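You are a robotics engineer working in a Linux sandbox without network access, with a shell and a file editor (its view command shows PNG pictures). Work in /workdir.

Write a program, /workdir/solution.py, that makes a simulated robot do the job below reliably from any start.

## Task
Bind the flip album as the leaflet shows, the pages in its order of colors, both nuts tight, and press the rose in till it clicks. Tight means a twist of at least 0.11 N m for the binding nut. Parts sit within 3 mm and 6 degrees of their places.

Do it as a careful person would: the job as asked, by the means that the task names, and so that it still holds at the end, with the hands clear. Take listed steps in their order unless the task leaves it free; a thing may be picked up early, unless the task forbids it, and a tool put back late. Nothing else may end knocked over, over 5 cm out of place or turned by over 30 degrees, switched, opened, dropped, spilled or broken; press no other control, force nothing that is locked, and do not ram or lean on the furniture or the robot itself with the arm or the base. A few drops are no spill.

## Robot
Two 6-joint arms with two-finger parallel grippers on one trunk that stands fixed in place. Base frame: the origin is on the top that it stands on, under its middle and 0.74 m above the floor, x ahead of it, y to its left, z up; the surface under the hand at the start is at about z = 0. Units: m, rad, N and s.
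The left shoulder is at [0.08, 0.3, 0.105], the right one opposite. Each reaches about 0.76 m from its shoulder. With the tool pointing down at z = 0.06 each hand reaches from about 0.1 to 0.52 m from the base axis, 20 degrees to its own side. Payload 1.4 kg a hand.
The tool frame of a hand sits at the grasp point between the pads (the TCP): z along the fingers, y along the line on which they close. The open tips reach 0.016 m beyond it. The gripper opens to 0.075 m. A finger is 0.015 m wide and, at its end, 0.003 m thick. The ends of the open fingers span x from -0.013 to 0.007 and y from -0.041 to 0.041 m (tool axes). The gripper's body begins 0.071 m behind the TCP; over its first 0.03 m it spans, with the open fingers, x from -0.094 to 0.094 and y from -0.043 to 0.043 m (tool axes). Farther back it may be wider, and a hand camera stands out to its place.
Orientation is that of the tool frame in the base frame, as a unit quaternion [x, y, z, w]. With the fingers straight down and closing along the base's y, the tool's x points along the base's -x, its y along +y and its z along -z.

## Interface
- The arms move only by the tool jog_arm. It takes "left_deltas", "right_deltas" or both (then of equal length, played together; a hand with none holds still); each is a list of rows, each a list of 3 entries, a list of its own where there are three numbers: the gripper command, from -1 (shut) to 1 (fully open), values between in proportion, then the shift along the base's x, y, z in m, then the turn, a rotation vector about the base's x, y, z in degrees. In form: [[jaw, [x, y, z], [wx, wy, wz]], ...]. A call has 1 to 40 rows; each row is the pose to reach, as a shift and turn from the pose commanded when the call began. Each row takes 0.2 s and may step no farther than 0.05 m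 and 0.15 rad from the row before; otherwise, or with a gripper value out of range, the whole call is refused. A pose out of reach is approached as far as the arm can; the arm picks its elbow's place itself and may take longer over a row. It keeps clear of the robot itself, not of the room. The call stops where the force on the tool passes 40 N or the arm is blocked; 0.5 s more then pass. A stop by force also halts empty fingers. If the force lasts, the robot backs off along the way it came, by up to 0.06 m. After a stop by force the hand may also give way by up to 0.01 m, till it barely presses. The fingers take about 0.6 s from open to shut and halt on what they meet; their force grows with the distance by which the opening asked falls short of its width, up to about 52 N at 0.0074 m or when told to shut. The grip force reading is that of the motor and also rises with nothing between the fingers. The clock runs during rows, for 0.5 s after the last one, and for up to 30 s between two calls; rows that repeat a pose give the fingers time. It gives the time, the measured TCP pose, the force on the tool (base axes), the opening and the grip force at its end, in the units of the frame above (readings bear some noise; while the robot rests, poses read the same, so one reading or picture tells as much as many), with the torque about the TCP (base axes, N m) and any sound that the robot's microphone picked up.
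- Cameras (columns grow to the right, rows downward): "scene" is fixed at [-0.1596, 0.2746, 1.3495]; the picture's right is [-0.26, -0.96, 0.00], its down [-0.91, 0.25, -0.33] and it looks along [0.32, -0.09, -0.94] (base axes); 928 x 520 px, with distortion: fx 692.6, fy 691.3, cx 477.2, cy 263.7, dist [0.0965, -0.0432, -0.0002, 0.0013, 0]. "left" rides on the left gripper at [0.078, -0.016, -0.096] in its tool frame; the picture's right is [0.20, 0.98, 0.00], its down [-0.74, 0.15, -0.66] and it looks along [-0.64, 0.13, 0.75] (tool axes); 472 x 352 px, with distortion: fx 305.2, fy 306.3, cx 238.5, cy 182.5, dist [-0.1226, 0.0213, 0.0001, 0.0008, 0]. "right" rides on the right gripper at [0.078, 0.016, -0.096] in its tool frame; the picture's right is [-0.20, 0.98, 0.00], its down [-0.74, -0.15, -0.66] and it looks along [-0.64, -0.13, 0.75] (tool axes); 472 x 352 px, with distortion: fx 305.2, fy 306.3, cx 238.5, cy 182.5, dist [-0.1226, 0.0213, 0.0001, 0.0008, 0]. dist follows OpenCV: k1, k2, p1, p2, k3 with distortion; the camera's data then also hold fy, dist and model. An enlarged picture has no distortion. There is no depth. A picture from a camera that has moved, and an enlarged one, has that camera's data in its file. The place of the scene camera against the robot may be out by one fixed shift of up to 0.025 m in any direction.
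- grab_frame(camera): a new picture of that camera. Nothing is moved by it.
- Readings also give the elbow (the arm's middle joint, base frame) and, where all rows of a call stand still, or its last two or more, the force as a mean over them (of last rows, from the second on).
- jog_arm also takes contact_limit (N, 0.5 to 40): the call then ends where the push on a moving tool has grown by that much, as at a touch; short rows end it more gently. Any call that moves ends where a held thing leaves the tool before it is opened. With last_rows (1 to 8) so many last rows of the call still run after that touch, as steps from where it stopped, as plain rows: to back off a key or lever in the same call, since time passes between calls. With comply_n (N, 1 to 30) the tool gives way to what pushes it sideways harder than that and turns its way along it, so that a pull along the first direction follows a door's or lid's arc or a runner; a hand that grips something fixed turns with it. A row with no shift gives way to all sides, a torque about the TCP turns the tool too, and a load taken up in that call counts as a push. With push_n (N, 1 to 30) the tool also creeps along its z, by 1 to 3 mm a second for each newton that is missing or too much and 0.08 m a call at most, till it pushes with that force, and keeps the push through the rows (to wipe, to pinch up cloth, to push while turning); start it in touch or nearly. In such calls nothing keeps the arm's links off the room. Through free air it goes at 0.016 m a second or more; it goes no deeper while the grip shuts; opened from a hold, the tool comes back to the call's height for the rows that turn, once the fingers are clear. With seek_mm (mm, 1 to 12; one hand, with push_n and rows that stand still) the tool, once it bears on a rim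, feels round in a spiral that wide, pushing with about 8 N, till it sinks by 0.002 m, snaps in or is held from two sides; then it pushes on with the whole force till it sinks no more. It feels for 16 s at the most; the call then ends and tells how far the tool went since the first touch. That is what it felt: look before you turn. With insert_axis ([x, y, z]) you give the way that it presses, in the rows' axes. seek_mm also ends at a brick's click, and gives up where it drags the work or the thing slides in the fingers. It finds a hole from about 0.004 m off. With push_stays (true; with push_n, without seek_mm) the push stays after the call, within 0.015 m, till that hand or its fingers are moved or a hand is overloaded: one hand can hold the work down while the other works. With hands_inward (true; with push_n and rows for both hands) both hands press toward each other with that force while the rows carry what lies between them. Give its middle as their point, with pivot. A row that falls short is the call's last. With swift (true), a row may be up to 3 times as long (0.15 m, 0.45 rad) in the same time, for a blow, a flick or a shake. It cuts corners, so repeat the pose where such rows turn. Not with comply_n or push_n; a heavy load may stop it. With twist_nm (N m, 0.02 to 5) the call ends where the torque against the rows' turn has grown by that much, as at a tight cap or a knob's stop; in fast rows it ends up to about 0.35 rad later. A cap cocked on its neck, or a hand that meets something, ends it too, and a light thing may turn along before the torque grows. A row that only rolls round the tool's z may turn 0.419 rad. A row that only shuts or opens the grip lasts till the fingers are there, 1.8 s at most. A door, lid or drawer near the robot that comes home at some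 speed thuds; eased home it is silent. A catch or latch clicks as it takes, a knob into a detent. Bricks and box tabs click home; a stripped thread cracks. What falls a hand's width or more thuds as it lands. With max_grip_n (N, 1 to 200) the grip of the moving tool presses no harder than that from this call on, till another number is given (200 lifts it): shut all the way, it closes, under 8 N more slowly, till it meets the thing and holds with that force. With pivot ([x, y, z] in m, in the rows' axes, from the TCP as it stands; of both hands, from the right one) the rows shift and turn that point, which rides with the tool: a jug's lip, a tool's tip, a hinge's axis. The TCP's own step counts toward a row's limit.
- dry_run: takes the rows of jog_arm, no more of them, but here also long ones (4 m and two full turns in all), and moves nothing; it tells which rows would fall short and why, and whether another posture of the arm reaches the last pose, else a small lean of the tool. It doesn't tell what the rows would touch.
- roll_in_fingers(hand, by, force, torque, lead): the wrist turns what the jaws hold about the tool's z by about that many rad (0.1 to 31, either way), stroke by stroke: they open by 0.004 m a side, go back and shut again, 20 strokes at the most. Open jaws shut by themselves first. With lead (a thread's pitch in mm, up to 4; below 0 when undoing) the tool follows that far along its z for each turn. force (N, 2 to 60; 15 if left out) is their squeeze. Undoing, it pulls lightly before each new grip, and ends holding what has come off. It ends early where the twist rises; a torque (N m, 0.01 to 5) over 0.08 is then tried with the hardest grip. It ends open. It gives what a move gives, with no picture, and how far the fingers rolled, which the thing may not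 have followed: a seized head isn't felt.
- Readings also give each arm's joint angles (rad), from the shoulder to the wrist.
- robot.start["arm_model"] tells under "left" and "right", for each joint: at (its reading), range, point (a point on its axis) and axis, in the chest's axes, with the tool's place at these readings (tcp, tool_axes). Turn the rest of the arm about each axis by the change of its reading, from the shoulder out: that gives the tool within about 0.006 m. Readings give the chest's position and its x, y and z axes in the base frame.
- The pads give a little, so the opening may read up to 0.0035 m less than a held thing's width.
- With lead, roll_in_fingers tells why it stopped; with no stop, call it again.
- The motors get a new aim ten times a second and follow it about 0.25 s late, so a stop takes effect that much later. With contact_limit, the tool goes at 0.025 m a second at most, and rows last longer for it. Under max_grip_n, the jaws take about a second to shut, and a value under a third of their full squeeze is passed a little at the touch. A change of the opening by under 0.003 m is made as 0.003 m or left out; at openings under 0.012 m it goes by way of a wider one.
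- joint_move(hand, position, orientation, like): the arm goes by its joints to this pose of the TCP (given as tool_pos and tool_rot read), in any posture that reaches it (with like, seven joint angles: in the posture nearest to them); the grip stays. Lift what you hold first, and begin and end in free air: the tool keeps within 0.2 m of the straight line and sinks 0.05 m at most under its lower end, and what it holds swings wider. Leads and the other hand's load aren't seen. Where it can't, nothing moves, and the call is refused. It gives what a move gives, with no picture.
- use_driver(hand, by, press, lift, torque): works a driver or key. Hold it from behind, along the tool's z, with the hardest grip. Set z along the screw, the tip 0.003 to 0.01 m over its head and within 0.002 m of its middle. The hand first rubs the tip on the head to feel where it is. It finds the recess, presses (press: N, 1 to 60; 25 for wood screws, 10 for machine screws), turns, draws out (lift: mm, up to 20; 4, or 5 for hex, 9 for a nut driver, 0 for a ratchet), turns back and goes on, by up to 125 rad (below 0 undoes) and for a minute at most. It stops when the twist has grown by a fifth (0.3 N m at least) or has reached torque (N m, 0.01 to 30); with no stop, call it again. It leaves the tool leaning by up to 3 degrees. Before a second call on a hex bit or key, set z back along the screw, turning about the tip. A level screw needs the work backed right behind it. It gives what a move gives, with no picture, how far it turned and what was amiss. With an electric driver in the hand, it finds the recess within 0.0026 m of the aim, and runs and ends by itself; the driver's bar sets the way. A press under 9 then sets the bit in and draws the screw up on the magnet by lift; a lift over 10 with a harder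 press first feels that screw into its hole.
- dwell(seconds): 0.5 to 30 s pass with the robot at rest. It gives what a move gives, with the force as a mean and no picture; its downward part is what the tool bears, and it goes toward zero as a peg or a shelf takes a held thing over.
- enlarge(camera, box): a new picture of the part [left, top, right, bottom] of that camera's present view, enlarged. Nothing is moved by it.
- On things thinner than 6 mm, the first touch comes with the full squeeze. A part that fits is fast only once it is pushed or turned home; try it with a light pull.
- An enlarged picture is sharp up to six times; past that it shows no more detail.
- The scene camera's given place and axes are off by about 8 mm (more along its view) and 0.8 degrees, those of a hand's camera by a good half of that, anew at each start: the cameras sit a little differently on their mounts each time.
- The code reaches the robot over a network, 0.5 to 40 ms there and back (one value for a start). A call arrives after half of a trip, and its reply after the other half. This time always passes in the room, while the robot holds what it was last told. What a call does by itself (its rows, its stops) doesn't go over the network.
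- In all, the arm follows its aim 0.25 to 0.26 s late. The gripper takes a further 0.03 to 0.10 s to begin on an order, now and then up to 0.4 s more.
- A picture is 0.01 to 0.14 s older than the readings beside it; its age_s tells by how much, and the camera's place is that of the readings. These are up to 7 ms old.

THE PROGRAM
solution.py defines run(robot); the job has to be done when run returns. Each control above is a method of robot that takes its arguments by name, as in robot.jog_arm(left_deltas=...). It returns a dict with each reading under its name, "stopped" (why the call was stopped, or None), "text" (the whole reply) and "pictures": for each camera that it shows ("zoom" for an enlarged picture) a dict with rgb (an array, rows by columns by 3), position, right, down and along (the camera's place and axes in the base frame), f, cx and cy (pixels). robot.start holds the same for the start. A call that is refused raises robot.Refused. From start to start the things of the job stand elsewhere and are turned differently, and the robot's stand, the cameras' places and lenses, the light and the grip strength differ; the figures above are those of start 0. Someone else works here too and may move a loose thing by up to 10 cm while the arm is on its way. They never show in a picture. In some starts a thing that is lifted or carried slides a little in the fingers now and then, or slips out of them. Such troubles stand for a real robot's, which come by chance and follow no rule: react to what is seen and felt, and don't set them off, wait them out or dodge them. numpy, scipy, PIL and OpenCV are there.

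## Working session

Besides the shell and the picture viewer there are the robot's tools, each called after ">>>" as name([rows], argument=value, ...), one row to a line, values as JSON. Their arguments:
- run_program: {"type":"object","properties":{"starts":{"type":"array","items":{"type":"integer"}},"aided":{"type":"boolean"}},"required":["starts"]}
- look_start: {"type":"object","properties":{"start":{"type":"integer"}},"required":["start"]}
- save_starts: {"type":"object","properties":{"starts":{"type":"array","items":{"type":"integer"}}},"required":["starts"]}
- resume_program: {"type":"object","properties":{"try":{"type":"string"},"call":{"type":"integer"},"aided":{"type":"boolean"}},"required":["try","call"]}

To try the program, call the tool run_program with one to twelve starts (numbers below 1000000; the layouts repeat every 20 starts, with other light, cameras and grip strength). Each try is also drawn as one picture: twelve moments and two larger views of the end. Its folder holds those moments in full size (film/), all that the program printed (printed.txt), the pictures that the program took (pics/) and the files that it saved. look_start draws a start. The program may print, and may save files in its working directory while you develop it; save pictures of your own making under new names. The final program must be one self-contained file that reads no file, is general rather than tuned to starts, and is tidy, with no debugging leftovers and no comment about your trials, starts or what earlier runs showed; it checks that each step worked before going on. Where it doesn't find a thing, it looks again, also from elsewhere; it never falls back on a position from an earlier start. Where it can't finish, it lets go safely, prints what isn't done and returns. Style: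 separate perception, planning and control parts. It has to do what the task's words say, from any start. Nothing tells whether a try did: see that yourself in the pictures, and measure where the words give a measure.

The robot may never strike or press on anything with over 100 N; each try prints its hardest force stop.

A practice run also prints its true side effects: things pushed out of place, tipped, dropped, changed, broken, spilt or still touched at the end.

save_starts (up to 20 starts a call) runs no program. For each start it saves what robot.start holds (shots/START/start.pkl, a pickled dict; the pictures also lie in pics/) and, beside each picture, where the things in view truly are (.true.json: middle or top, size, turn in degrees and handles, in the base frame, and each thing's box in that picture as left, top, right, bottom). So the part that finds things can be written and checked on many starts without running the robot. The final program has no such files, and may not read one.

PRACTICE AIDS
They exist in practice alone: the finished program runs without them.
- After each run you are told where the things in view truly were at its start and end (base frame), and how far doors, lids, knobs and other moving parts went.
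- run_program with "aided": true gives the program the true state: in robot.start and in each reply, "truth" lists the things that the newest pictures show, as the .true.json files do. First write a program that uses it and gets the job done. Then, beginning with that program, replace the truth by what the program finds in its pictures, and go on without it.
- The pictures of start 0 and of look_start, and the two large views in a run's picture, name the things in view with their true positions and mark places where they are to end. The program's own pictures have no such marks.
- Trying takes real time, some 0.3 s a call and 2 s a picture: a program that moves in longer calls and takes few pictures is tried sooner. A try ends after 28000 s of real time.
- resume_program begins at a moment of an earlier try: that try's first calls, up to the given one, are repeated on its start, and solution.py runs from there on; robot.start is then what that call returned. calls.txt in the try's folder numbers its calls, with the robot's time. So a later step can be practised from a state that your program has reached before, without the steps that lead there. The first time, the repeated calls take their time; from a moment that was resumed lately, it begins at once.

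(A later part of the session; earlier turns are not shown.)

```bash
cd /workdir && ls && wc -l src/* && cat dev/build.sh && cat dev/t63.py && cat src/f_plan.py
```

```text
__pycache__
bak
dev
old
pics
runs
shots
solution.py
src
start0
v
   128 src/a_geometry.py
   159 src/b_parts.py
   154 src/b_robot.py
   235 src/c_view.py
   144 src/d_boards.py
   147 src/d_turned.py
    63 src/e_calibration.py
   204 src/e_world.py
   279 src/f_plan.py
   185 src/g_control.py
   178 src/h_look.py
   250 src/i_handle.py
   141 src/j_place.py
    89 src/k_stack.py
    63 src/l_fit.py
   191 src/m_nuts.py
    47 src/y_job.py
     9 src/z_main.py
  2666 total
#!/bin/bash
cd /workdir; if [ -z "$1" ]; then cat src/[a-z]_*.py > solution.py; else cat src/[a-y]_*.py dev/hooks.py $1 > solution.py; fi; python3 -m py_compile solution.py && wc -l solution.py
exec(open('/workdir/dev/load.py').read())
def say(*a): pass
Lookout.may_stand_at=lambda *a:True
for st,name,p,r in (('060_start172/state_535','spacer',(0.2258,0.1856,0.0048),(-1.3,-1,56.8)),('047_start120/state_379','blue',eval(sys.argv[1]),eval(sys.argv[2]))):
    job=load_state('runs/%s.pkl'%st);w=job.work;t=max(w.world.named(name),key=lambda t:t.position[1]);t.place=pose(turn(np.array(r)*DEG),p)
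    print(name,'rel',pose_vector(inverse(w.album.place)@t.place)*np.repeat([1e3,1/DEG],3),'top',w.album.top)
    ob=w.world.obstacles(t);ch=w.arm.chain
    print('slopes',np.c_[ring(4),np.zeros(4)]@levelled(t.place)[:3,:3].T@t.place[:3,2])
    for way in ways_to_sweep(t,ch,ob):
        S=sweeps_for(t,way,ob);print(' way',way,len(S))
        for s in S: print('    ',[round(lowest(h,hand_points(0.))*1e3) for h in s],[int(w.handler.reaches(w.arm,h,0.,t,room=0)) for h in s[::2]],round(tilt_of(s[0]@pose(POINTING_DOWN))/DEG))
# ---------------------------------------------------------------------------------------------- planning

SAFE_HEIGHT = 75 * MM


class Obstacles:
    """Boxes that the hand keeps clear of, each given by a pose and its two far corners in that frame."""

    def __init__(self, boxes):
        self.frames = np.array([inverse(place) for place, _, _ in boxes])
        low, high = (np.array([box[index] for box in boxes], float) for index in (1, 2))
        self.middles, self.halves = (low + high) / 2, (high - low) / 2

    def clearance(self, points):
        local = np.einsum("bij,nj->bni", self.frames[:, :3, :3], points) + self.frames[:, None, :3, 3]
        outside = np.abs(local - self.middles[:, None]) - self.halves[:, None]
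        return float((np.linalg.norm(np.maximum(outside, 0), axis=2) + np.minimum(outside.max(2), 0)).min())


def joint_line(chain, start, goal, step=0.1):
    count = int(max(np.abs(goal - start).max() / step, length(chain.hand(goal)[:3, 3] - chain.hand(start)[:3, 3]) / 0.03))
    return list(np.linspace(start, goal, count + 2)[1:])


def straight_line(chain, start, goal, step, lever=0.1):
    """Joint angles along a straight line from the joint angles start to the pose goal."""
    first = chain.hand(start)
    count = int(max(length(goal[:3, 3] - first[:3, 3]) / step, length(turn_vector(goal[:3, :3] @ first[:3, :3].T)) / 0.08)) + 1
    path = [start]
    for index in range(1, count + 1):
        path.append(chain.nearest(between(first, goal, index / count), path[-1], lever, spare=0.015)[0])
    return path[1:]


def climb(chain, joints, points, height, outward=0.0):
    """The way up till all points are above a height. Where the arm ends, the hand leans."""
    path = []
    for _ in range(3):
        hand = chain.hand(joints)
        missing = height - lowest(hand, points)
        if missing < 3 * MM:
            break
        way = EZ + turn(EZ * chain.bearing(hand[:3, 3])) @ EX * outward
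        path += straight_line(chain, joints, shifted(hand, way * missing), 15 * MM, lever=0.02)
        joints = path[-1]
    return path


def roll_about(chain, joints, axis, angle, sink):
    """Joint angles that turn the hand, a little lower, clockwise about the vertical through a point of its own frame."""
    hand, path = raised(chain.hand(joints), -sink), [joints]
    point = apply(hand, axis)
    for part in np.linspace(0, angle, int(angle / 0.13) + 2)[1:]:
        rotation = turn(-EZ * part)
        path.append(chain.nearest(pose(rotation, point - rotation @ point) @ hand, path[-1], spare=0.015)[0])
    return path[1:]


def routes(chain, start, goal, points, obstacles, height=SAFE_HEIGHT):
    """Ways up, across and down, the best first. points are those of the hand and its load in the tool's frame."""
    def room(path):
        hands = [chain.hand(joints) for joints in path]
        return min(min(lowest(hand, points) - height + 20 * MM, obstacles.clearance(apply(hand, points))) for hand in hands)

    def way_out(joints, extra, wide):
        hand = chain.hand(joints)
        close = wide and chain.radius(hand[:3, 3]) < 0.2
        path = [joints] + climb(chain, joints, points, height + extra, 0.7 * close)
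        if close:
            hand = chain.hand(path[-1])
            path += straight_line(chain, path[-1], pose(hand[:3, :3], chain.around(0.22, chain.bearing(hand[:3, 3]), hand[2, 3])), 20 * MM)
        return path

    tight = []
    for wide, extra in itertools.product((False, True), (0, 20 * MM, 45 * MM)):
        up, down = way_out(start, extra, wide), way_out(goal, extra, wide)
        middle = (up[-1] + down[-1]) / 2
        over = chain.nearest(pose(chain.hand(middle)[:3, :3], chain.around(0.27, middle[0] * chain.axes[0, 2], 0.13)), middle, 0.02)[0]
        for across in (joint_line(chain, up[-1], down[-1]),
                       joint_line(chain, up[-1], over) + joint_line(chain, over, down[-1])):
            path, free = up[1:] + across + down[-2::-1], room(across)
            if min(map(chain.elbow_room, path)) < min(chain.elbow_room(start) - 2 * MM, 0):
                continue
            if free > 10 * MM:
                yield path
            else:
                tight.append((free, path))
    for _, path in sorted(tight, key=lambda entry: -entry[0]):
        yield path


def viewpoints(chain, mount, target, distance, roll, obstacles):
    """Joint angles at which the camera sees a target clear of the fingers, the best first."""
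    bearing, points = chain.bearing(target), hand_points(FULL_OPENING)
    options = [(abs(tilt) + abs(swing) / 2 + penalty, tilt, swing, aside, nearer)
               for tilt in range(-40, 50, 8) for swing in range(-100, 101, 25)
               for aside, nearer, penalty in ((0, 0, 0), (0, 0.04, 25), (-0.45, 0.01, 45), (0.45, 0.01, 45))]
    for _, tilt, swing, aside, nearer in sorted(options):
        rotation = hand_rotation(bearing, tilt * DEG) @ turn(-EZ * (roll + swing * DEG))
        hand = pose(rotation, target - rotation @ apply(mount, unit(np.array([aside, -0.2, 1])) * (distance - nearer)))
        if lowest(hand, points) > SAFE_HEIGHT and obstacles.clearance(apply(hand, points)) > 15 * MM:
            joints = chain.solve(hand, spare=0.06)
            if joints is not None:
                yield joints


class Grip:
    """A way to hold a part: the hand's pose in the part's frame, the jaw's opening before, and the squeeze.

    The fingers need some room round them, except on the last stretch of their way down, which they may spare.
    """

    def __init__(self, hand, opening, force, cost, room, spare=0.0):
        self.hand, self.opening, self.force, self.cost, self.room, self.spare = hand, opening, force, cost, room, spare

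    @property
    def pitch(self):
        """The angle between the fingers and the part's own downward direction."""
        return float(np.arccos(np.clip(-self.hand[2, 2], -1, 1)))


def tips_at(rotation, x, y, z):
    """The hand's pose with the middle of its tips over x, y and their lowest corner at z."""
    middle = rotation @ (EZ * TIP)
    return pose(rotation, np.array([x, y, z + TIP_HALF_WIDTH * abs(rotation[2, 0])]) - middle)


def floor_under(thing):
    return min(MAT_TOP if thing.bottom > MAT_TOP / 2 else 0.0, thing.bottom)


def board_grips(thing):
    """Grips across a board's long edges. On a rest the tips reach below it; on the table they touch that.

    The album takes no cramped grip, which might stop short of the back cover and pull the pages off.
    """
    if tilt_of(thing.place) > 30 * DEG:
        return []
    board, grips = thing.model, []
    kinds = [(15, 2.5, 0, 0), (8, 1.0, 0, 40)] + [(7, -1.0, 5, 110)] * (not isinstance(thing, Album) or len(thing.layers) == 1)
    for (margin, room, spare, penalty), along in itertools.product(kinds, (0, -14, 14, -28, 28)):
        opening = board.width + margin * MM
        for tilt, heading in itertools.product((0, 8, 14, 20, 26, 32, -8, -16, -28), (0, np.pi)):
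            hand = tips_at(hand_rotation(heading, tilt * DEG), along * MM, 0, -3.2 * MM)
            lack = max(floor_under(thing) - 1 * MM - lowest(thing.place @ hand, hand_points(opening)), 0)
            if lack < board.thickness + 2 * MM:
                grips.append(Grip(raised(hand, lack), opening, 12, abs(tilt - 3) + 1.5 * abs(along) + penalty, room * MM, spare * MM))
    return grips


def turned_grips(thing, chain, view):
    """Grips across a round part's waist. They cost less the more they run along its axis and the freer they land."""
    part, axis, grips = thing.model, thing.place[:3, 2], []
    lean, bearing = np.arctan2(axis[1], axis[0]), chain.bearing(thing.position)
    headings = (lean, lean + np.pi) if abs(axis[2]) < np.cos(10 * DEG) else bearing + np.arange(-120, 121, 15) * DEG
    for heading, tilt, (margin, room, penalty) in itertools.product(headings, range(-40, 41, 5), ((14, 1.5, 0), (8, 1.5, 10), (8, -2, 70))):
        rotation, opening = hand_rotation(heading, tilt * DEG), part.width + margin * MM
        hand, points = pose(rotation, thing.position - rotation[:, 2] * (TIP - part.depth)), hand_points(opening)
        lack = max(thing.bottom + 3 * MM - lowest(hand, points), 0)
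        if lack < part.depth + 1 * MM:
            hand = shifted(hand, -rotation[:, 2] * lack / abs(rotation[2, 2]))
            grip = Grip(inverse(thing.place) @ hand, opening, 14, penalty + abs(wrap(heading - bearing)) * 2, room * MM)
            grip.cost += grip.pitch / DEG
            if view is not None:
                low = apply(hand, points)
                low = low[(low[:, 2] < thing.bottom + 18 * MM) & ~view.covers(apply(thing.place, part.points), low)]
                grip.cost += 4 * view.clutter(low).sum() if len(low) else 0
            grips.append(grip)
    return grips


def backed_off(hand, distance):
    """A pose on the way in to another: between straight above it and straight behind it."""
    return shifted(hand, unit(EZ - hand[:3, 2]) * distance)


def can_work_at(chain, hand, opening, obstacles, lift=15 * MM, room=2.5 * MM):
    """Joint angles for a pose from which the hand can also rise straight, or None."""
    if obstacles.clearance(apply(hand, hand_points(opening))) < room:
        return None
    joints = chain.solve(hand, spare=0.05)
    if joints is None or chain.nearest(raised(hand, lift), joints, spare=0.04)[1] > 0.3 * MM:
        return None
    return joints


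def spots_for(thing, giver, taker, world, keep_off):
    """Level poses on the table, clear of known things, for one arm to put a thing and one to take it; the best first.

    The mat is best, as things show well on it.
    """
    footprint, obstacles = thing.model.points * (1, 1, 0) + EZ * 5 * MM, world.obstacles(thing)
    spots = []
    for x, y in itertools.product(np.arange(0.08, 0.42, 0.02), np.arange(-0.14, 0.62, 0.02)):
        point = np.array([x, y, 0])
        floor = MAT_TOP * (world.depth_on_mat(point) > 0)
        strain = max(giver.radius(point) - 0.38, 0) + max(taker.radius(point) - 0.35, 0) + max(0.24 - length(point), 0)
        if giver.radius(point) > 0.2 and 0.2 < taker.radius(point) < 0.42 and strain < 0.12 and length((point - keep_off)[:2]) > 0.11:
            for yaw in (0, 45, 90, 135) if isinstance(thing, Flat) else (0,):
                spot = flat_pose(x, y, floor, yaw * DEG)
                room = min(obstacles.clearance(apply(spot, footprint)), abs(world.depth_on_mat(point)), 40 * MM)
                if room > 18 * MM:
                    spots.append((length(point - thing.position) / 2 + 3 * strain - 5 * room + 0.15 * (floor == 0), spot))
    return [spot for _, spot in sorted(spots, key=lambda entry: entry[0])]


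def ways_to_sweep(thing, chain, obstacles):
    """Level directions in which to sweep a board, the best first.

    They go down its slope, unless that is so steep that it would jam, to where there is room, and not too close to the arm's base.
    """
    footprint = apply(thing.place, thing.model.points) * (1, 1, 0) + EZ * (MAT_TOP + 4 * MM)

    def merit(way):
        room = np.mean([min(obstacles.clearance(point[None] + way * 40 * MM), 12 * MM) for point in footprint])
        return room + 60 * MM * (way @ thing.place[:3, 2]) - max(0.16 - chain.radius(thing.position + way * 40 * MM), 0) / 4

    ways = np.c_[ring(4), np.zeros(4)] @ levelled(thing.place)[:3, :3].T
    return sorted((way for way in ways if -0.2 < way @ thing.place[:3, 2] < 0.62), key=merit, reverse=True)


def sweeps_for(thing, way, obstacles):
    """Strokes of the shut tips that get down behind a board's edge and skim what lies below it, the longest push first."""
    corners = apply(thing.place, thing.model.corners()[4:])
    edge = corners[np.argsort(corners @ way)[:2]].mean(0)
    stations = [edge + way * ahead for ahead in np.arange(-9, 60, 4) * MM]

    def skimming(hand):
        heights = np.arange(0, 80) * MM
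        return raised(hand, next((z for z in heights if obstacles.clearance(apply(raised(hand, z), hand_points(0.0))) > 1 * MM), 80 * MM))

    def push(stroke):
        return np.cumprod([lowest(hand, hand_points(0.0)) < edge[2] - 1 * MM for hand in stroke[2:]]).sum()

    rotations = [hand_rotation(np.arctan2(way[1], way[0]) + side * np.pi / 2, tilt * DEG) for tilt in (0, 15, -15, 30) for side in (1, -1)]
    strokes = [[skimming(tips_at(rotation, x, y, floor_under(thing) + 0.5 * MM)) for x, y, _ in stations] for rotation in rotations]
    return sorted((stroke for stroke in strokes if push(stroke) > 3), key=push, reverse=True)


def ways_to_set_down(thing, grip, spot):
    """Poses of a held thing on a spot, the most upright first."""
    if isinstance(thing, Flat):
        return [spot, spot @ flat_pose(0, 0, 0, np.pi)]
    rotations = [hand_rotation(heading * DEG, tilt * DEG) @ grip.hand[:3, :3].T for tilt in range(-40, 41, 5) for heading in range(0, 360, 30)]
    rotations = [rotation for rotation in rotations if tilt_of(rotation) < max(tilt_of(thing.place) + 3 * DEG, 8 * DEG)]
    return [pose(rotation, (*spot[:2, 3], thing.model.standing(rotation, spot[2, 3]))) for rotation in sorted(rotations, key=tilt_of)]


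class Search:
    """Where a seat may truly be, as offsets from where it is seen. Each miss makes its surroundings less likely.

    The camera is less sure along its heading than across it.
    """

    OFFSETS = np.mgrid[-3.5:3.6:0.25, -3.5:3.6:0.25].reshape(2, -1).T * MM
    PLAY = 0.6 * MM

    def __init__(self, heading, along, across):
        local = self.OFFSETS @ turn(EZ * heading)[:2, :2] / (along, across)
        self.belief = (1 + (local ** 2).sum(1) / 3) ** -2.5

    def nearness(self, offset):
        return np.exp(-0.5 * ((self.OFFSETS - offset[:2]) ** 2).sum(1) / self.PLAY ** 2)

    def best(self):
        return np.r_[max(self.OFFSETS, key=lambda offset: self.belief @ self.nearness(offset)), 0]

    def miss(self, offset):
        self.belief = self.belief * (1 - 0.85 * self.nearness(offset))


def album_site(world, chain):
    """On the mat between the page rests, with the spine away from the arm."""
    pages = np.mean([thing.position for thing in world.things if thing.name in PAGE_ORDER + ("front",)], 0)
    spacers = np.mean([thing.position for thing in world.named("spacer")], 0)
    site = pages + unit(pages - spacers) * 68 * MM
    return flat_pose(site[0], site[1], MAT_TOP, chain.bearing(site) - np.pi / 2)
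```

```bash
cd /workdir && cat src/i_handle.py
```

```text
# ----------------------------------------------------------------------------------------------- handling

HELD_PRIOR = pose_information(4 * MM, 0.7 * MM, 3 * MM, 2 * DEG, 8 * DEG, 1.5 * DEG)
JUST_GRIPPED_PRIOR = pose_information(3 * MM, 0.7 * MM, 0.6 * MM, 2 * DEG, 4 * DEG, 1.5 * DEG)
CARRY_HEIGHT = 55 * MM


class Setback(Exception):
    """A part has slipped, or what it was meant for is not as expected."""


class Handler:
    """Picks things up, carries them and puts them down."""

    def __init__(self, lookout, keep_off):
        self.lookout, self.world, self.keep_off = lookout, lookout.world, keep_off
        self.left = lookout.arms[0]

    def reaches(self, arm, hand, opening, *left_out, **limits):
        joints = can_work_at(arm.chain, hand, opening, self.world.obstacles(*left_out), **limits)
        return joints is not None and self.lookout.may_stand_at(arm, joints)

    def choose_grip(self, arm, thing, suits, view=None, skip=0):
        """The cheapest grip that the arm can take and that suits what comes next, or None."""
        if arm.chain.radius(thing.position) > 0.66:
            return None
        grips, lift = (board_grips(thing), 15 * MM) if isinstance(thing, Flat) else (turned_grips(thing, arm.chain, view), 30 * MM)
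        good = (grip for grip in sorted(grips, key=lambda grip: grip.cost)
                if self.reaches(arm, raised(thing.place @ grip.hand, grip.spare), grip.opening, thing, lift=lift, room=grip.room)
                and suits(grip))
        first = list(itertools.islice(good, skip + 1))
        return first[-1] if first else None

    def approach(self, arm, thing, grip):
        """Goes above a thing and looks at it; gives the picture if it lies as thought, else finds it anew."""
        hand, before = thing.place @ grip.hand, thing.place
        above = arm.chain.nearest(backed_off(hand, 70 * MM if isinstance(thing, Album) else 45 * MM), arm.chain.solve(hand), lever=0.02)[0]
        self.lookout.make_room_for(arm)
        arm.jaw = max(grip.opening, 50 * MM) if isinstance(thing, Round) else grip.opening
        if not arm.travel(above, hand_points(arm.jaw), self.world.obstacles()):
            return None
        view = arm.look()
        if not (self.lookout.sight(arm, thing, view) or self.lookout.spot(arm, thing, view)):
            self.lookout.locate(thing)
            return None
        turned = length(before[:3, 2] - thing.place[:3, 2]) / 3 if isinstance(thing, Round) else gap_between(before, thing.place) * 12
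        return view if length(before[:3, 3] - thing.position) < 8 * MM and turned < 0.1 else None

    def pick(self, arm, thing, suits):
        """Takes a thing with a grip that suits what comes next and lifts it a little; gives the grip, or None."""
        for attempt in range(7):
            grip = self.choose_grip(arm, thing, suits, skip=attempt // 2)
            if grip is None:
                return None
            view = self.approach(arm, thing, grip)
            grip = view and self.choose_grip(arm, thing, suits, view, skip=attempt // 2)
            if not grip:
                continue
            hand, arm.jaw = thing.place @ grip.hand, grip.opening
            if length(turn_vector(hand[:3, :3] @ arm.hand[:3, :3].T)) > 12 * DEG and not self.approach(arm, thing, grip):
                continue
            if self.grasp(arm, thing, grip, shifted(hand, thing.position - (hand @ inverse(grip.hand))[:3, 3])):
                return grip
            self.let_go(arm, grip.opening)
        return None

    def grasp(self, arm, thing, grip, hand):
        arm.jaw = grip.opening
        if not arm.settle(raised(hand, 20 * MM if isinstance(thing, Round) else 12 * MM), 1.5 * MM, stages=1):
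            return False
        arm.lower(arm.hand[2, 3] - hand[2, 3], overtravel=1.5 * MM)
        arm.set_jaw(0, grip.force)
        say("grip", thing.name, grip.cost, arm.opening, arm.reply[arm.side + "_grip_force"], pose_vector(inverse(hand) @ arm.hand))
        self.lookout.calibration.disturb()
        arm.held = inverse(arm.hand) @ thing.place
        arm.held[1, 3] = inverse(grip.hand)[1, 3]
        if isinstance(thing, Round):
            axis = arm.held[:3, 2]
            arm.held[:3, :3] = turn(np.cross(axis, unit(axis * (1, 0, 1)))) @ arm.held[:3, :3]
        prior = JUST_GRIPPED_PRIOR if isinstance(thing, Round) else HELD_PRIOR
        if not (arm.holds(thing.model.width) and (self.measure_held(arm, thing, arm.look(), prior) or isinstance(thing, Round))):
            return False
        arm.slide(raised(hand, 15 * MM), step=5 * MM)
        return True

    def let_go(self, arm, opening, rise=25 * MM):
        arm.set_jaw(opening)
        arm.held = None
        arm.slide(raised(arm.hand, rise / 2), step=6 * MM, lever=0.03)
        arm.slide(backed_off(arm.hand, rise / 2), lever=0.03)

    def carry(self, arm, thing, hand, height=CARRY_HEIGHT):
        joints = arm.chain.nearest(hand, arm.chain.seed(hand), lever=0.03)[0]
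        points = np.vstack([hand_points(thing.model.width), apply(arm.held, thing.model.points)])
        if not (arm.holds(thing.model.width) and arm.travel(joints, points, self.world.obstacles(thing), height)):
            raise Setback

    def measure_held(self, arm, thing, view, prior=HELD_PRIOR):
        """Updates how a thing sits in the fingers; tells whether the picture shows it there."""
        if isinstance(thing, Round):
            view = arm.look_closely(view, (arm.hand @ arm.held)[:3, 3], CLOSE_UP)
        fits = []
        for reaches in ((5, 3, 2), (16, 12, 8, 5, 3, 2)):
            fits.append(thing.fit(view, inverse(arm.mount) @ arm.held, reaches, information=prior))
            say("held", fits[-1].share, fits[-1].count, pose_vector(inverse(arm.held) @ arm.mount @ fits[-1].seen))
            if fits[-1].share > 0.7:
                break
        fit = max(fits, key=lambda fit: fit.share)
        if fit.share < 0.5 or fit.count < 18:
            return False
        held = arm.mount @ fit.seen
        if thing.model is ROSE:
            # A ragged outline tells little about the distance, which is therefore left to the prior.
            sight, axes = held[:3, 3] - arm.mount[:3, 3], arm.held[:3, :3]
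            weights = axes @ (prior.diagonal()[:3] * (1, 0, 1) * (sight @ axes))
            held = shifted(held, -sight * ((held - arm.held)[:3, 3] @ weights) / (sight @ weights))
            say("   moved", pose_vector(inverse(arm.held) @ held))
        arm.held = held
        return True

    def check_held(self, arm, thing, strictly=True):
        """Gives a picture of a held thing, and measures that. Strictly, the picture has to show it."""
        view = arm.look()
        if not (arm.holds(thing.model.width) and (self.measure_held(arm, thing, view) or not strictly)):
            raise Setback
        return view

    def put(self, arm, thing, place, grip):
        """Sets a held thing down. Where the floor is higher than thought, the arm's give takes that up."""
        self.carry(arm, thing, raised(place @ grip.hand, 20 * MM), height=45 * MM)
        self.measure_held(arm, thing, arm.look())
        arm.ease_to(raised(place @ grip.hand, 10 * MM), stages=1)
        floor = lowest(place, thing.model.points)
        arm.lower(min(lowest(arm.hand @ arm.held, thing.model.points) - floor,
                      lowest(arm.hand, hand_points(grip.opening)) - min(floor, MAT_TOP) + 1 * MM), overtravel=1 * MM)
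        thing.place = arm.hand @ arm.held if isinstance(thing, Round) else place
        self.let_go(arm, grip.opening)

    def attempt(self, arm, thing, suits, deliver):
        """Picks a thing up and delivers it; tells whether there was a grip for that.

        After a setback the thing goes back where it came from, or is looked for if it has left the hand.
        """
        grip = self.pick(arm, thing, suits)
        if grip is None:
            return False
        origin = thing.place
        for step in (lambda: deliver(grip), lambda: self.put(arm, thing, origin, grip)):
            try:
                step()
                return True
            except Setback:
                say("SETBACK", thing.name, arm.opening, (arm.hand @ arm.held)[:3, 3])
                arm.set_jaw(0)
                if not arm.holds(thing.model.width):
                    break
                arm.slide(raised(arm.hand, max(CARRY_HEIGHT + 15 * MM - lowest(arm.hand @ arm.held, thing.model.points), 0)), 5 * MM)
        else:
            arm.touch_down()
        thing.place, thing.lost = arm.hand @ arm.held, True
        self.let_go(arm, grip.opening, 10 * MM)
        return True

    def free_spot(self, arm, thing):
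        """A place on the table that this arm and the left one reach and that is seen to be bare."""
        spots = spots_for(thing, arm.chain, self.left.chain, self.world, self.keep_off)
        low, high = thing.model.bounds[:, :2] + np.array([[-12], [12]]) * MM
        footprint = np.array([(x, y, 3 * MM) for x in np.arange(low[0], high[0], 5 * MM) for y in np.arange(low[1], high[1], 5 * MM)])
        for _ in range(5):
            view = self.lookout.look_at(arm, spots[0][:3, 3]) if spots else None
            for spot in spots if view else []:
                if view.is_bare(apply(spot, footprint)):
                    return spot
            spots = [spot for spot in spots if length(spot[:3, 3] - spots[0][:3, 3]) > 50 * MM]
        raise Unfinished(f"no room to set the {thing.name} down")

    def shift(self, thing):
        """Moves a thing to where the left arm gets at it well, as far upright as one move can; False without a grip."""
        options = [(self.choose_grip(arm, thing, lambda grip: True), arm) for arm in self.lookout.arms]
        for _, arm in sorted((option for option in options if option[0]), key=lambda option: option[0].cost):
            spot = self.free_spot(arm, thing)

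            def way(grip):
                return next((place for place in ways_to_set_down(thing, grip, spot)
                             if self.reaches(arm, place @ grip.hand, grip.opening, thing, lift=25 * MM, room=5 * MM)), None)

            def deliver(grip):
                place = way(grip)
                say("rearrange", thing.name, arm.side, place[:3, 3], grip.pitch / DEG, tilt_of(place) / DEG)
                self.put(arm, thing, place, grip)

            if self.attempt(arm, thing, lambda grip: way(grip) is not None, deliver):
                self.lookout.locate(thing)
                return True
        return False

    def sweep(self, stroke):
        """Leads the left hand's shut fingers through a row of poses; tells whether they got there."""
        arm = self.left
        above = arm.chain.nearest(raised(stroke[0], 15 * MM), arm.chain.solve(stroke[0]))[0]
        self.lookout.make_room_for(arm)
        arm.jaw = 0.0
        if not arm.travel(above, hand_points(0.0), self.world.obstacles()):
            return False
        arm.settle(raised(stroke[0], 10 * MM), 1.5 * MM, stages=1)
        arm.lower(arm.hand[2, 3] - stroke[0][2, 3], overtravel=1 * MM)
        say("sweep from", stroke[0][:3, 3], pose_vector(inverse(stroke[0]) @ arm.hand), [round(hand[2, 3] * 1e3) for hand in stroke])
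        path = [arm.goal]
        for hand in stroke[1:]:
            path += straight_line(arm.chain, path[-1], hand, 4.5 * MM)
        arm.follow(path[1:], free=False)
        say("swept", stroke[-1][:3, 3], arm.force, pose_vector(inverse(stroke[-1]) @ arm.hand), arm.reply["stopped"])
        arm.slide(raised(arm.hand, 25 * MM), lever=0.03)
        return True

    def sweep_aside(self, thing):
        """Sweeps a board off what it leans on or lies close to; tells whether it moved."""
        before, obstacles = thing.position, self.world.obstacles(thing)
        for way in ways_to_sweep(thing, self.left.chain, obstacles)[:3]:
            stroke = next((hands for hands in sweeps_for(thing, way, obstacles)
                           if all(self.reaches(self.left, hand, 0.0, thing, room=0) for hand in hands[::8] + hands[-1:])), None)
            if stroke is not None and self.sweep(stroke):
                self.lookout.locate(thing)
                if length(thing.position - before) > 10 * MM:
                    return True
        return False

    def rearrange(self, thing):
        """Shifts a thing. Where the fingers find no room, it is swept free or a neighbour is shifted instead."""
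        moves = [self.shift] + [self.sweep_aside] * isinstance(thing, Flat)
        leans = abs(thing.place[2, 1]) > np.sin(10 * DEG)
        if any(move(thing) for move in (moves[::-1] if leans else moves)):
            return
        if not any(self.shift(neighbour) for neighbour in self.world.neighbours(thing, 35 * MM)):
            raise Unfinished(f"no way to take hold of the {thing.name}")
        self.lookout.locate(thing)

    def bring(self, thing, suits, deliver, is_done, prepare=lambda: None):
        """Has the left arm deliver a thing, as often as it takes till it is seen to be in its place."""
        for _ in range(10):
            if thing.lost:
                self.lookout.locate(thing)
            prepare()
            if not self.attempt(self.left, thing, suits, deliver):
                self.rearrange(thing)
            elif is_done():
                return
        raise Unfinished(f"the {thing.name} does not get to its place")
```

```bash
cd /workdir && ls runs | tail -20; time python3 dev/t63.py "(0.2307,0.2438,0.0243)" "(29,-41.4,-104.1)"; diff bak/src_07/f_plan.py src/f_plan.py
```

```text
060_start172
060_start173
060_start174
060_start175
060_start176
060_start177
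060_start178
060_start179
060_start180
060_start181
061_start175
062_start172
063_start171
064_start170
065_start172
066_start175
067_start171
068_start180
069_start120
070_start127
spacer rel [   1.18  -41.02   -1.2    -0.41    2.42 -179.02] top 0.025
slopes [-0.    0.03  0.   -0.03]
 way [-0.84  0.55  0.  ] 0
 way [-0.55 -0.84  0.  ] 3
     [5, 5, 5, 5, 5, 5, 5, 5, 5, 5, 5, 5, 5, 5, 5, 5, 5, 5] [0, 0, 0, 0, 0, 0, 0, 0, 0] 0
     [5, 5, 5, 5, 5, 5, 5, 5, 5, 5, 5, 5, 5, 5, 5, 5, 5, 5] [0, 0, 0, 0, 0, 0, 0, 0, 0] 15
     [5, 5, 5, 5, 5, 5, 5, 5, 5, 5, 5, 5, 5, 5, 5, 5, 5, 5] [1, 1, 1, 1, 1, 1, 1, 1, 1] 30
 way [0.55 0.84 0.  ] 3
     [5, 5, 5, 5, 5, 5, 5, 5, 5, 5, 5, 5, 5, 5, 5, 5, 5, 5] [0, 0, 0, 0, 0, 0, 0, 0, 0] 0
     [5, 5, 5, 5, 5, 5, 5, 5, 5, 5, 5, 5, 5, 5, 5, 5, 5, 5] [0, 0, 0, 0, 0, 0, 0, 0, 0] 15
     [5, 5, 5, 5, 5, 5, 5, 5, 5, 5, 5, 5, 5, 5, 5, 5, 5, 5] [1, 1, 1, 1, 1, 1, 1, 1, 1] 30
 way [ 0.84 -0.55  0.  ] 6
     [5, 5, 5, 5, 5, 5, 20, 37, 37, 37, 37, 37, 37, 37, 37, 37, 37, 37] [1, 1, 1, 1, 1, 1, 1, 1, 1] 0
     [5, 5, 5, 5, 5, 5, 20, 37, 37, 37, 37, 37, 37, 37, 37, 37, 37, 37] [1, 1, 1, 1, 1, 1, 1, 1, 1] 0
     [5, 5, 5, 5, 5, 5, 21, 37, 37, 37, 37, 37, 37, 37, 37, 37, 37, 37] [1, 1, 1, 1, 1, 1, 1, 1, 1] 15
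     [5, 5, 5, 5, 5, 5, 16, 37, 37, 37, 37, 37, 37, 37, 37, 37, 37, 37] [1, 1, 1, 1, 1, 1, 1, 1, 1] 15
     [5, 5, 5, 5, 5, 5, 19, 37, 37, 37, 37, 37, 37, 37, 37, 37, 37, 37] [1, 1, 1, 1, 1, 1, 1, 1, 1] 15
     [5, 5, 5, 5, 5, 7, 16, 37, 37, 37, 37, 37, 37, 37, 37, 37, 37, 37] [1, 1, 1, 1, 1, 1, 1, 1, 1] 30
blue rel [ -3.75 -32.14  17.43  45.06  -0.09   0.  ] top 0.029
slopes [ 0.   -0.69 -0.    0.69]
 way [-0.34 -0.94  0.  ] 0
 way [0.34 0.94 0.  ] 0
133c133,138
<     """Grips across a board's long edges. On a rest the tips reach below it; on the table they touch that."""
---
>     """Grips across a board's long edges. On a rest the tips reach below it; on the table they touch that.
> 
>     The album takes no cramped grip, which might stop short of the back cover and pull the pages off.
>     """
>     if tilt_of(thing.place) > 30 * DEG:
>         return []
135c140
<     kinds = ((15, 2.5, 0, 0), (8, 1.0, 0, 40), (7, -1.0, 5, 110)) if tilt_of(thing.place) < 30 * DEG else ()
---
>     kinds = [(15, 2.5, 0, 0), (8, 1.0, 0, 40)] + [(7, -1.0, 5, 110)] * (not isinstance(thing, Album) or len(thing.layers) == 1)
202,203c207,208
< def sweeps_for(thing, chain, obstacles):
<     """Strokes of the shut tips that begin behind a board's edge and skim what lies below it, the best first.
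---
> def ways_to_sweep(thing, chain, obstacles):
>     """Level directions in which to sweep a board, the best first.
205c210
<     They go down its slope, if it has one, and to where there is room, but not too close to the arm's base.
---
>     They go down its slope, unless that is so steep that it would jam, to where there is room, and not too close to the arm's base.
208d212
<     corners = apply(thing.place, thing.model.corners()) - thing.position
213a218,227
>     ways = np.c_[ring(4), np.zeros(4)] @ levelled(thing.place)[:3, :3].T
>     return sorted((way for way in ways if -0.2 < way @ thing.place[:3, 2] < 0.62), key=merit, reverse=True)
> 
> 
> def sweeps_for(thing, way, obstacles):
>     """Strokes of the shut tips that get down behind a board's edge and skim what lies below it, the longest push first."""
>     corners = apply(thing.place, thing.model.corners()[4:])
>     edge = corners[np.argsort(corners @ way)[:2]].mean(0)
>     stations = [edge + way * ahead for ahead in np.arange(-9, 60, 4) * MM]
> 
218,222c232,237
<     for way in sorted(np.c_[ring(4), np.zeros(4)] @ levelled(thing.place)[:3, :3].T, key=merit, reverse=True)[:2]:
<         stations = [thing.position + way * ((corners @ way).min() + ahead) for ahead in np.arange(-9, 60, 4) * MM]
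<         for tilt, side in itertools.product((0, 15, -15, 30), (1, -1)):
<             rotation = hand_rotation(np.arctan2(way[1], way[0]) + side * np.pi / 2, tilt * DEG)
<             yield [skimming(tips_at(rotation, x, y, floor_under(thing) + 0.5 * MM)) for x, y, _ in stations]
---
>     def push(stroke):
>         return np.cumprod([lowest(hand, hand_points(0.0)) < edge[2] - 1 * MM for hand in stroke[2:]]).sum()
> 
>     rotations = [hand_rotation(np.arctan2(way[1], way[0]) + side * np.pi / 2, tilt * DEG) for tilt in (0, 15, -15, 30) for side in (1, -1)]
>     strokes = [[skimming(tips_at(rotation, x, y, floor_under(thing) + 0.5 * MM)) for x, y, _ in stations] for rotation in rotations]
>     return sorted((stroke for stroke in strokes if push(stroke) > 3), key=push, reverse=True)
real	0m25.177s
user	0m25.078s
sys	0m0.124s
```

```bash
cd /workdir && cat runs/065_start172/printed.txt | cut -c1-200 | tail -30; tail -5 runs/065_start172/calls.txt | cut -c1-250; cat src/h_look.py
```

```text
case 060_start172
ing)
    ~~~~~~~~~~~~~~~~~~~~~~^^^^^^^
  File "solution.py", line 2111, in rearrange
    raise Unfinished(f"no way to take hold of the {thing.name}")
sol.Unfinished: no way to take hold of the spacer

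570 675.1 s jog_arm
571 676.5 s jog_arm
572 677.2 s jog_arm
573 677.2 s dry_run
574 679.6 s jog_arm
# ------------------------------------------------------------------------------------------------ looking

# Where each arm looks first, and where it looks for what is still missing: radius, bearing and roll in degrees.
SURVEY = {"left": [(0.40, -15, 0), (0.50, -42, 0), (0.40, -58, 0), (0.34, -55, -70), (0.25, -48, 0), (0.17, -45, 0),
                   (0.25, -10, 0), (0.30, 5, 70), (0.40, 25, 0), (0.18, 50, 0), (0.38, 55, 0)],
          "right": [(0.44, -2, 0), (0.42, 18, 0), (0.45, 42, 0), (0.36, 58, 50), (0.36, 48, -60), (0.24, 45, 0),
                    (0.20, 100, 0), (0.22, 5, 0)]}
OUTSKIRTS = {"left": [(0.11, 40, 0), (0.11, -30, 0), (0.20, -95, 0), (0.28, 30, -60), (0.22, 95, 0), (0.38, 85, 0),
                      (0.52, 55, 0), (0.52, 30, 0), (0.52, 5, 0)],
             "right": [(0.11, 0, 0), (0.11, 65, 0), (0.28, 75, 0), (0.33, 25, 60), (0.33, -8, 0), (0.54, 0, 0), (0.54, 18, 0)]}
CLOSE_UP = 75 * MM


class Unfinished(Exception):
    """A step failed for good."""


class Lookout:
    """Finds things with the hands' cameras and keeps the world model and the calibration up to date."""

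    def __init__(self, arms, world):
        self.arms, self.world = arms, world
        self.calibration = Calibration(arms)

    def park(self, arm):
        if not arm.parked:
            arm.jaw = FULL_OPENING
            arm.parked = arm.travel(arm.chain.rest, hand_points(FULL_OPENING), self.world.obstacles())

    def make_room_for(self, arm):
        for other in self.arms:
            if other is not arm:
                self.park(other)

    def may_stand_at(self, arm, joints):
        """Whether a hand stays clear of the other arm's parking place and of the body. Near that, the robot is asked."""
        hand, shoulder = arm.chain.hand(joints), arm.chain.points[0]
        by_pole = np.linalg.norm(np.linspace(shoulder[:2], hand[:2, 3], 20), axis=1).min() < 60 * MM
        if by_pole or (apply(hand, hand_points(FULL_OPENING))[:, 1] * np.sign(shoulder[1])).min() < -0.195:
            return False
        if arm.chain.radius(hand[:3, 3]) > 0.21 and length(hand[:2, 3]) > 0.19:
            return True
        self.make_room_for(arm)
        way_in = joint_line(arm.chain, arm.goal, arm.chain.nearest(raised(hand, 45 * MM), joints, lever=0.02)[0])
        answers = (arm.try_out(way_in + end) for end in ([joints], []))
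        return not any("no clear posture" in text or ("would meet" in text and "last pose" in text) for text in answers)

    def look_at(self, arm, target, distance=0.27, roll=0.0):
        """A picture of a point, or None where the arm cannot see it."""
        obstacles = self.world.obstacles()
        for joints in itertools.islice(viewpoints(arm.chain, arm.mount, target, distance, roll, obstacles), 25):
            self.make_room_for(arm)
            arm.jaw = FULL_OPENING
            if self.may_stand_at(arm, joints) and arm.travel(joints, hand_points(FULL_OPENING), obstacles):
                return arm.look()
        return None

    def look_with_either(self, target, roll=0.0):
        for arm in sorted(self.arms, key=lambda arm: arm.chain.radius(target) + 0.15 * arm.parked):
            view = self.look_at(arm, target, 0.25 + max(target[2] - 0.03, 0), roll)
            if view is not None:
                return arm, view
        return None, None

    def sweep(self, arm, targets):
        for radius, bearing, roll in targets[arm.side]:
            view = self.look_at(arm, arm.chain.around(radius, bearing * DEG, 0.01), roll=roll * DEG)
            if view is not None:
                yield view

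    def views_for(self, hints):
        """Takes pictures of likely places, then of the first one's surroundings, then of the whole table."""
        targets = [(hint, 0) for hint in hints]
        if hints:
            targets += [(hints[0], 60), (hints[0], -60)] + [(hints[0] + np.r_[0.09 * out, 0], 0) for out in ring(6)]
        for target, roll in targets:
            arm, view = self.look_with_either(target, roll * DEG)
            if view is not None:
                yield arm, view
        for targets in (OUTSKIRTS, SURVEY):
            for arm in sorted(self.arms, key=lambda arm: arm.chain.radius(hints[0]) if hints else 0):
                for view in self.sweep(arm, targets):
                    yield arm, view

    def sight(self, arm, thing, view):
        """Updates a thing's place from a picture; tells whether that shows it about where it was."""
        if isinstance(thing, Round):
            return self.sight_closely(arm, thing, view, thing.position, [thing.place])
        fit = thing.fit_near(view, thing.place)
        say("sight", thing.name, fit.share, fit.count, pose_vector(inverse(thing.place) @ fit.world), fit.world[2, 3] * 1e3, tilt_of(fit.world) / DEG)
        if not thing.is_clear(fit):
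            return False
        thing.place = fit.world
        for level in (MAT_TOP, REST_TOP):
            if abs(thing.position[2] - level) < 2 * MM and tilt_of(thing.place) < 1.3 * DEG:
                mark = self.calibration.add(arm, fit, level)
                self.calibration.solve((4,))
                thing.place = mark.place
        return True

    def sight_closely(self, arm, thing, view, point, known=()):
        if not view.shows(view.project(point)):
            return False
        fit = fit_turned(arm.look_closely(view, point, CLOSE_UP), thing.model, point, known)
        say("close", thing.name, fit.share, fit.count, fit.agreement, fit.world[:3, 3], tilt_of(fit.world) / DEG, lowest(fit.world, thing.model.points) * 1e3)
        if not (thing.is_clear(fit) and self.world.may_be(thing, view, fit.world[:3, 3])):
            return False
        thing.place = thing.resting(fit, (0, MAT_TOP, REST_TOP + 4 * MM))
        return True

    def candidates(self, thing, views):
        """Likely places of a round part in these pictures, the likeliest first."""
        scored = [(score, point) for view in views for score, point in turned_candidates(view, thing.model)
                  if score > 1.0 and self.world.may_be(thing, view, point)]
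        points = []
        for _, point in sorted(scored, key=lambda entry: -entry[0]):
            if all(length((point - other)[:2]) > 20 * MM for other in points):
                points.append(point)
        return points

    def spot(self, arm, thing, view):
        """Looks for a thing anywhere in a picture."""
        if isinstance(thing, Round):
            return any(self.sight_closely(arm, thing, view, point) for point in self.candidates(thing, [view])[:2])
        for fits in thing.find(view):
            places = [fit.world for fit in fits if not self.world.is_taken(thing, view, fit.world[:3, 3])]
            if places:
                thing.place = min(places, key=lambda place: length(place[:3, 3] - thing.position))
                say("spotted", thing.name, thing.position, turn_vector(thing.place[:3, :3]) / DEG)
                return True
        return False

    def locate(self, thing, hints=None):
        hints = [np.array([*thing.position[:2], 0.015])] if hints is None else hints
        if not any(self.spot(arm, thing, view) for arm, view in self.views_for(hints)):
            raise Unfinished(f"cannot find the {thing.name}")
        thing.lost = False

    def calibrate(self):
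        """Looks over the table with both arms and calibrates them by the boards; gives the pictures and the boards."""
        views = {}
        for arm in self.arms:
            views[arm] = list(self.sweep(arm, SURVEY))
            arm.mount, arm.gains = inverse(locate_mount(views[arm], arm.given_mount).seen), white_balance(views[arm])
            for view in views[arm]:
                arm.update(view)
                for fit in find_boards(view, PAGE_ORDER + ("front",), slack=3):
                    if fit.extent > 0.55:
                        self.calibration.add(arm, fit, REST_TOP, reach=0.1)
        self.calibration.solve((300, 100, 30, 10, 5))
        self.calibration.clear()
        fits = [(arm, fit) for arm in views for view in views[arm] for fit in find_boards(view, BOARDS)]
        for arm, fit in fits:
            if fit.model.name != "back":
                self.calibration.add(arm, fit, REST_TOP, reach=15 * MM)
        self.calibration.solve((10, 4, 4))
        return [view for arm in views for view in views[arm]], [fit for _, fit in fits]

    def survey(self):
        """Finds all parts of the album."""
        views, fits = self.calibrate()
        for name in ["back"] + LAYERS:
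            thing = Album(np.eye(4)) if name == "back" else Flat(BOARDS[name], np.eye(4))
            own = [fit for fit in fits if fit.model.name == name and not self.world.is_taken(thing, fit.view, fit.world[:3, 3])]
            if own:
                thing.place = min(own, key=lambda fit: fit.spread).world
            else:
                self.locate(thing, [twin.position for twin in self.world.named(name)])
            self.world.things.append(thing)
            if abs(thing.position[2] - REST_TOP) < 4 * MM:
                self.world.fixed += rest_boxes(thing.model, levelled(thing.place, REST_TOP))
        self.world.add_kit()
        for part in (NUT, NUT, ROSE):
            thing = Round(part, np.eye(4))
            self.locate(thing, self.candidates(thing, views)[:3])
            self.world.things.append(thing)
```

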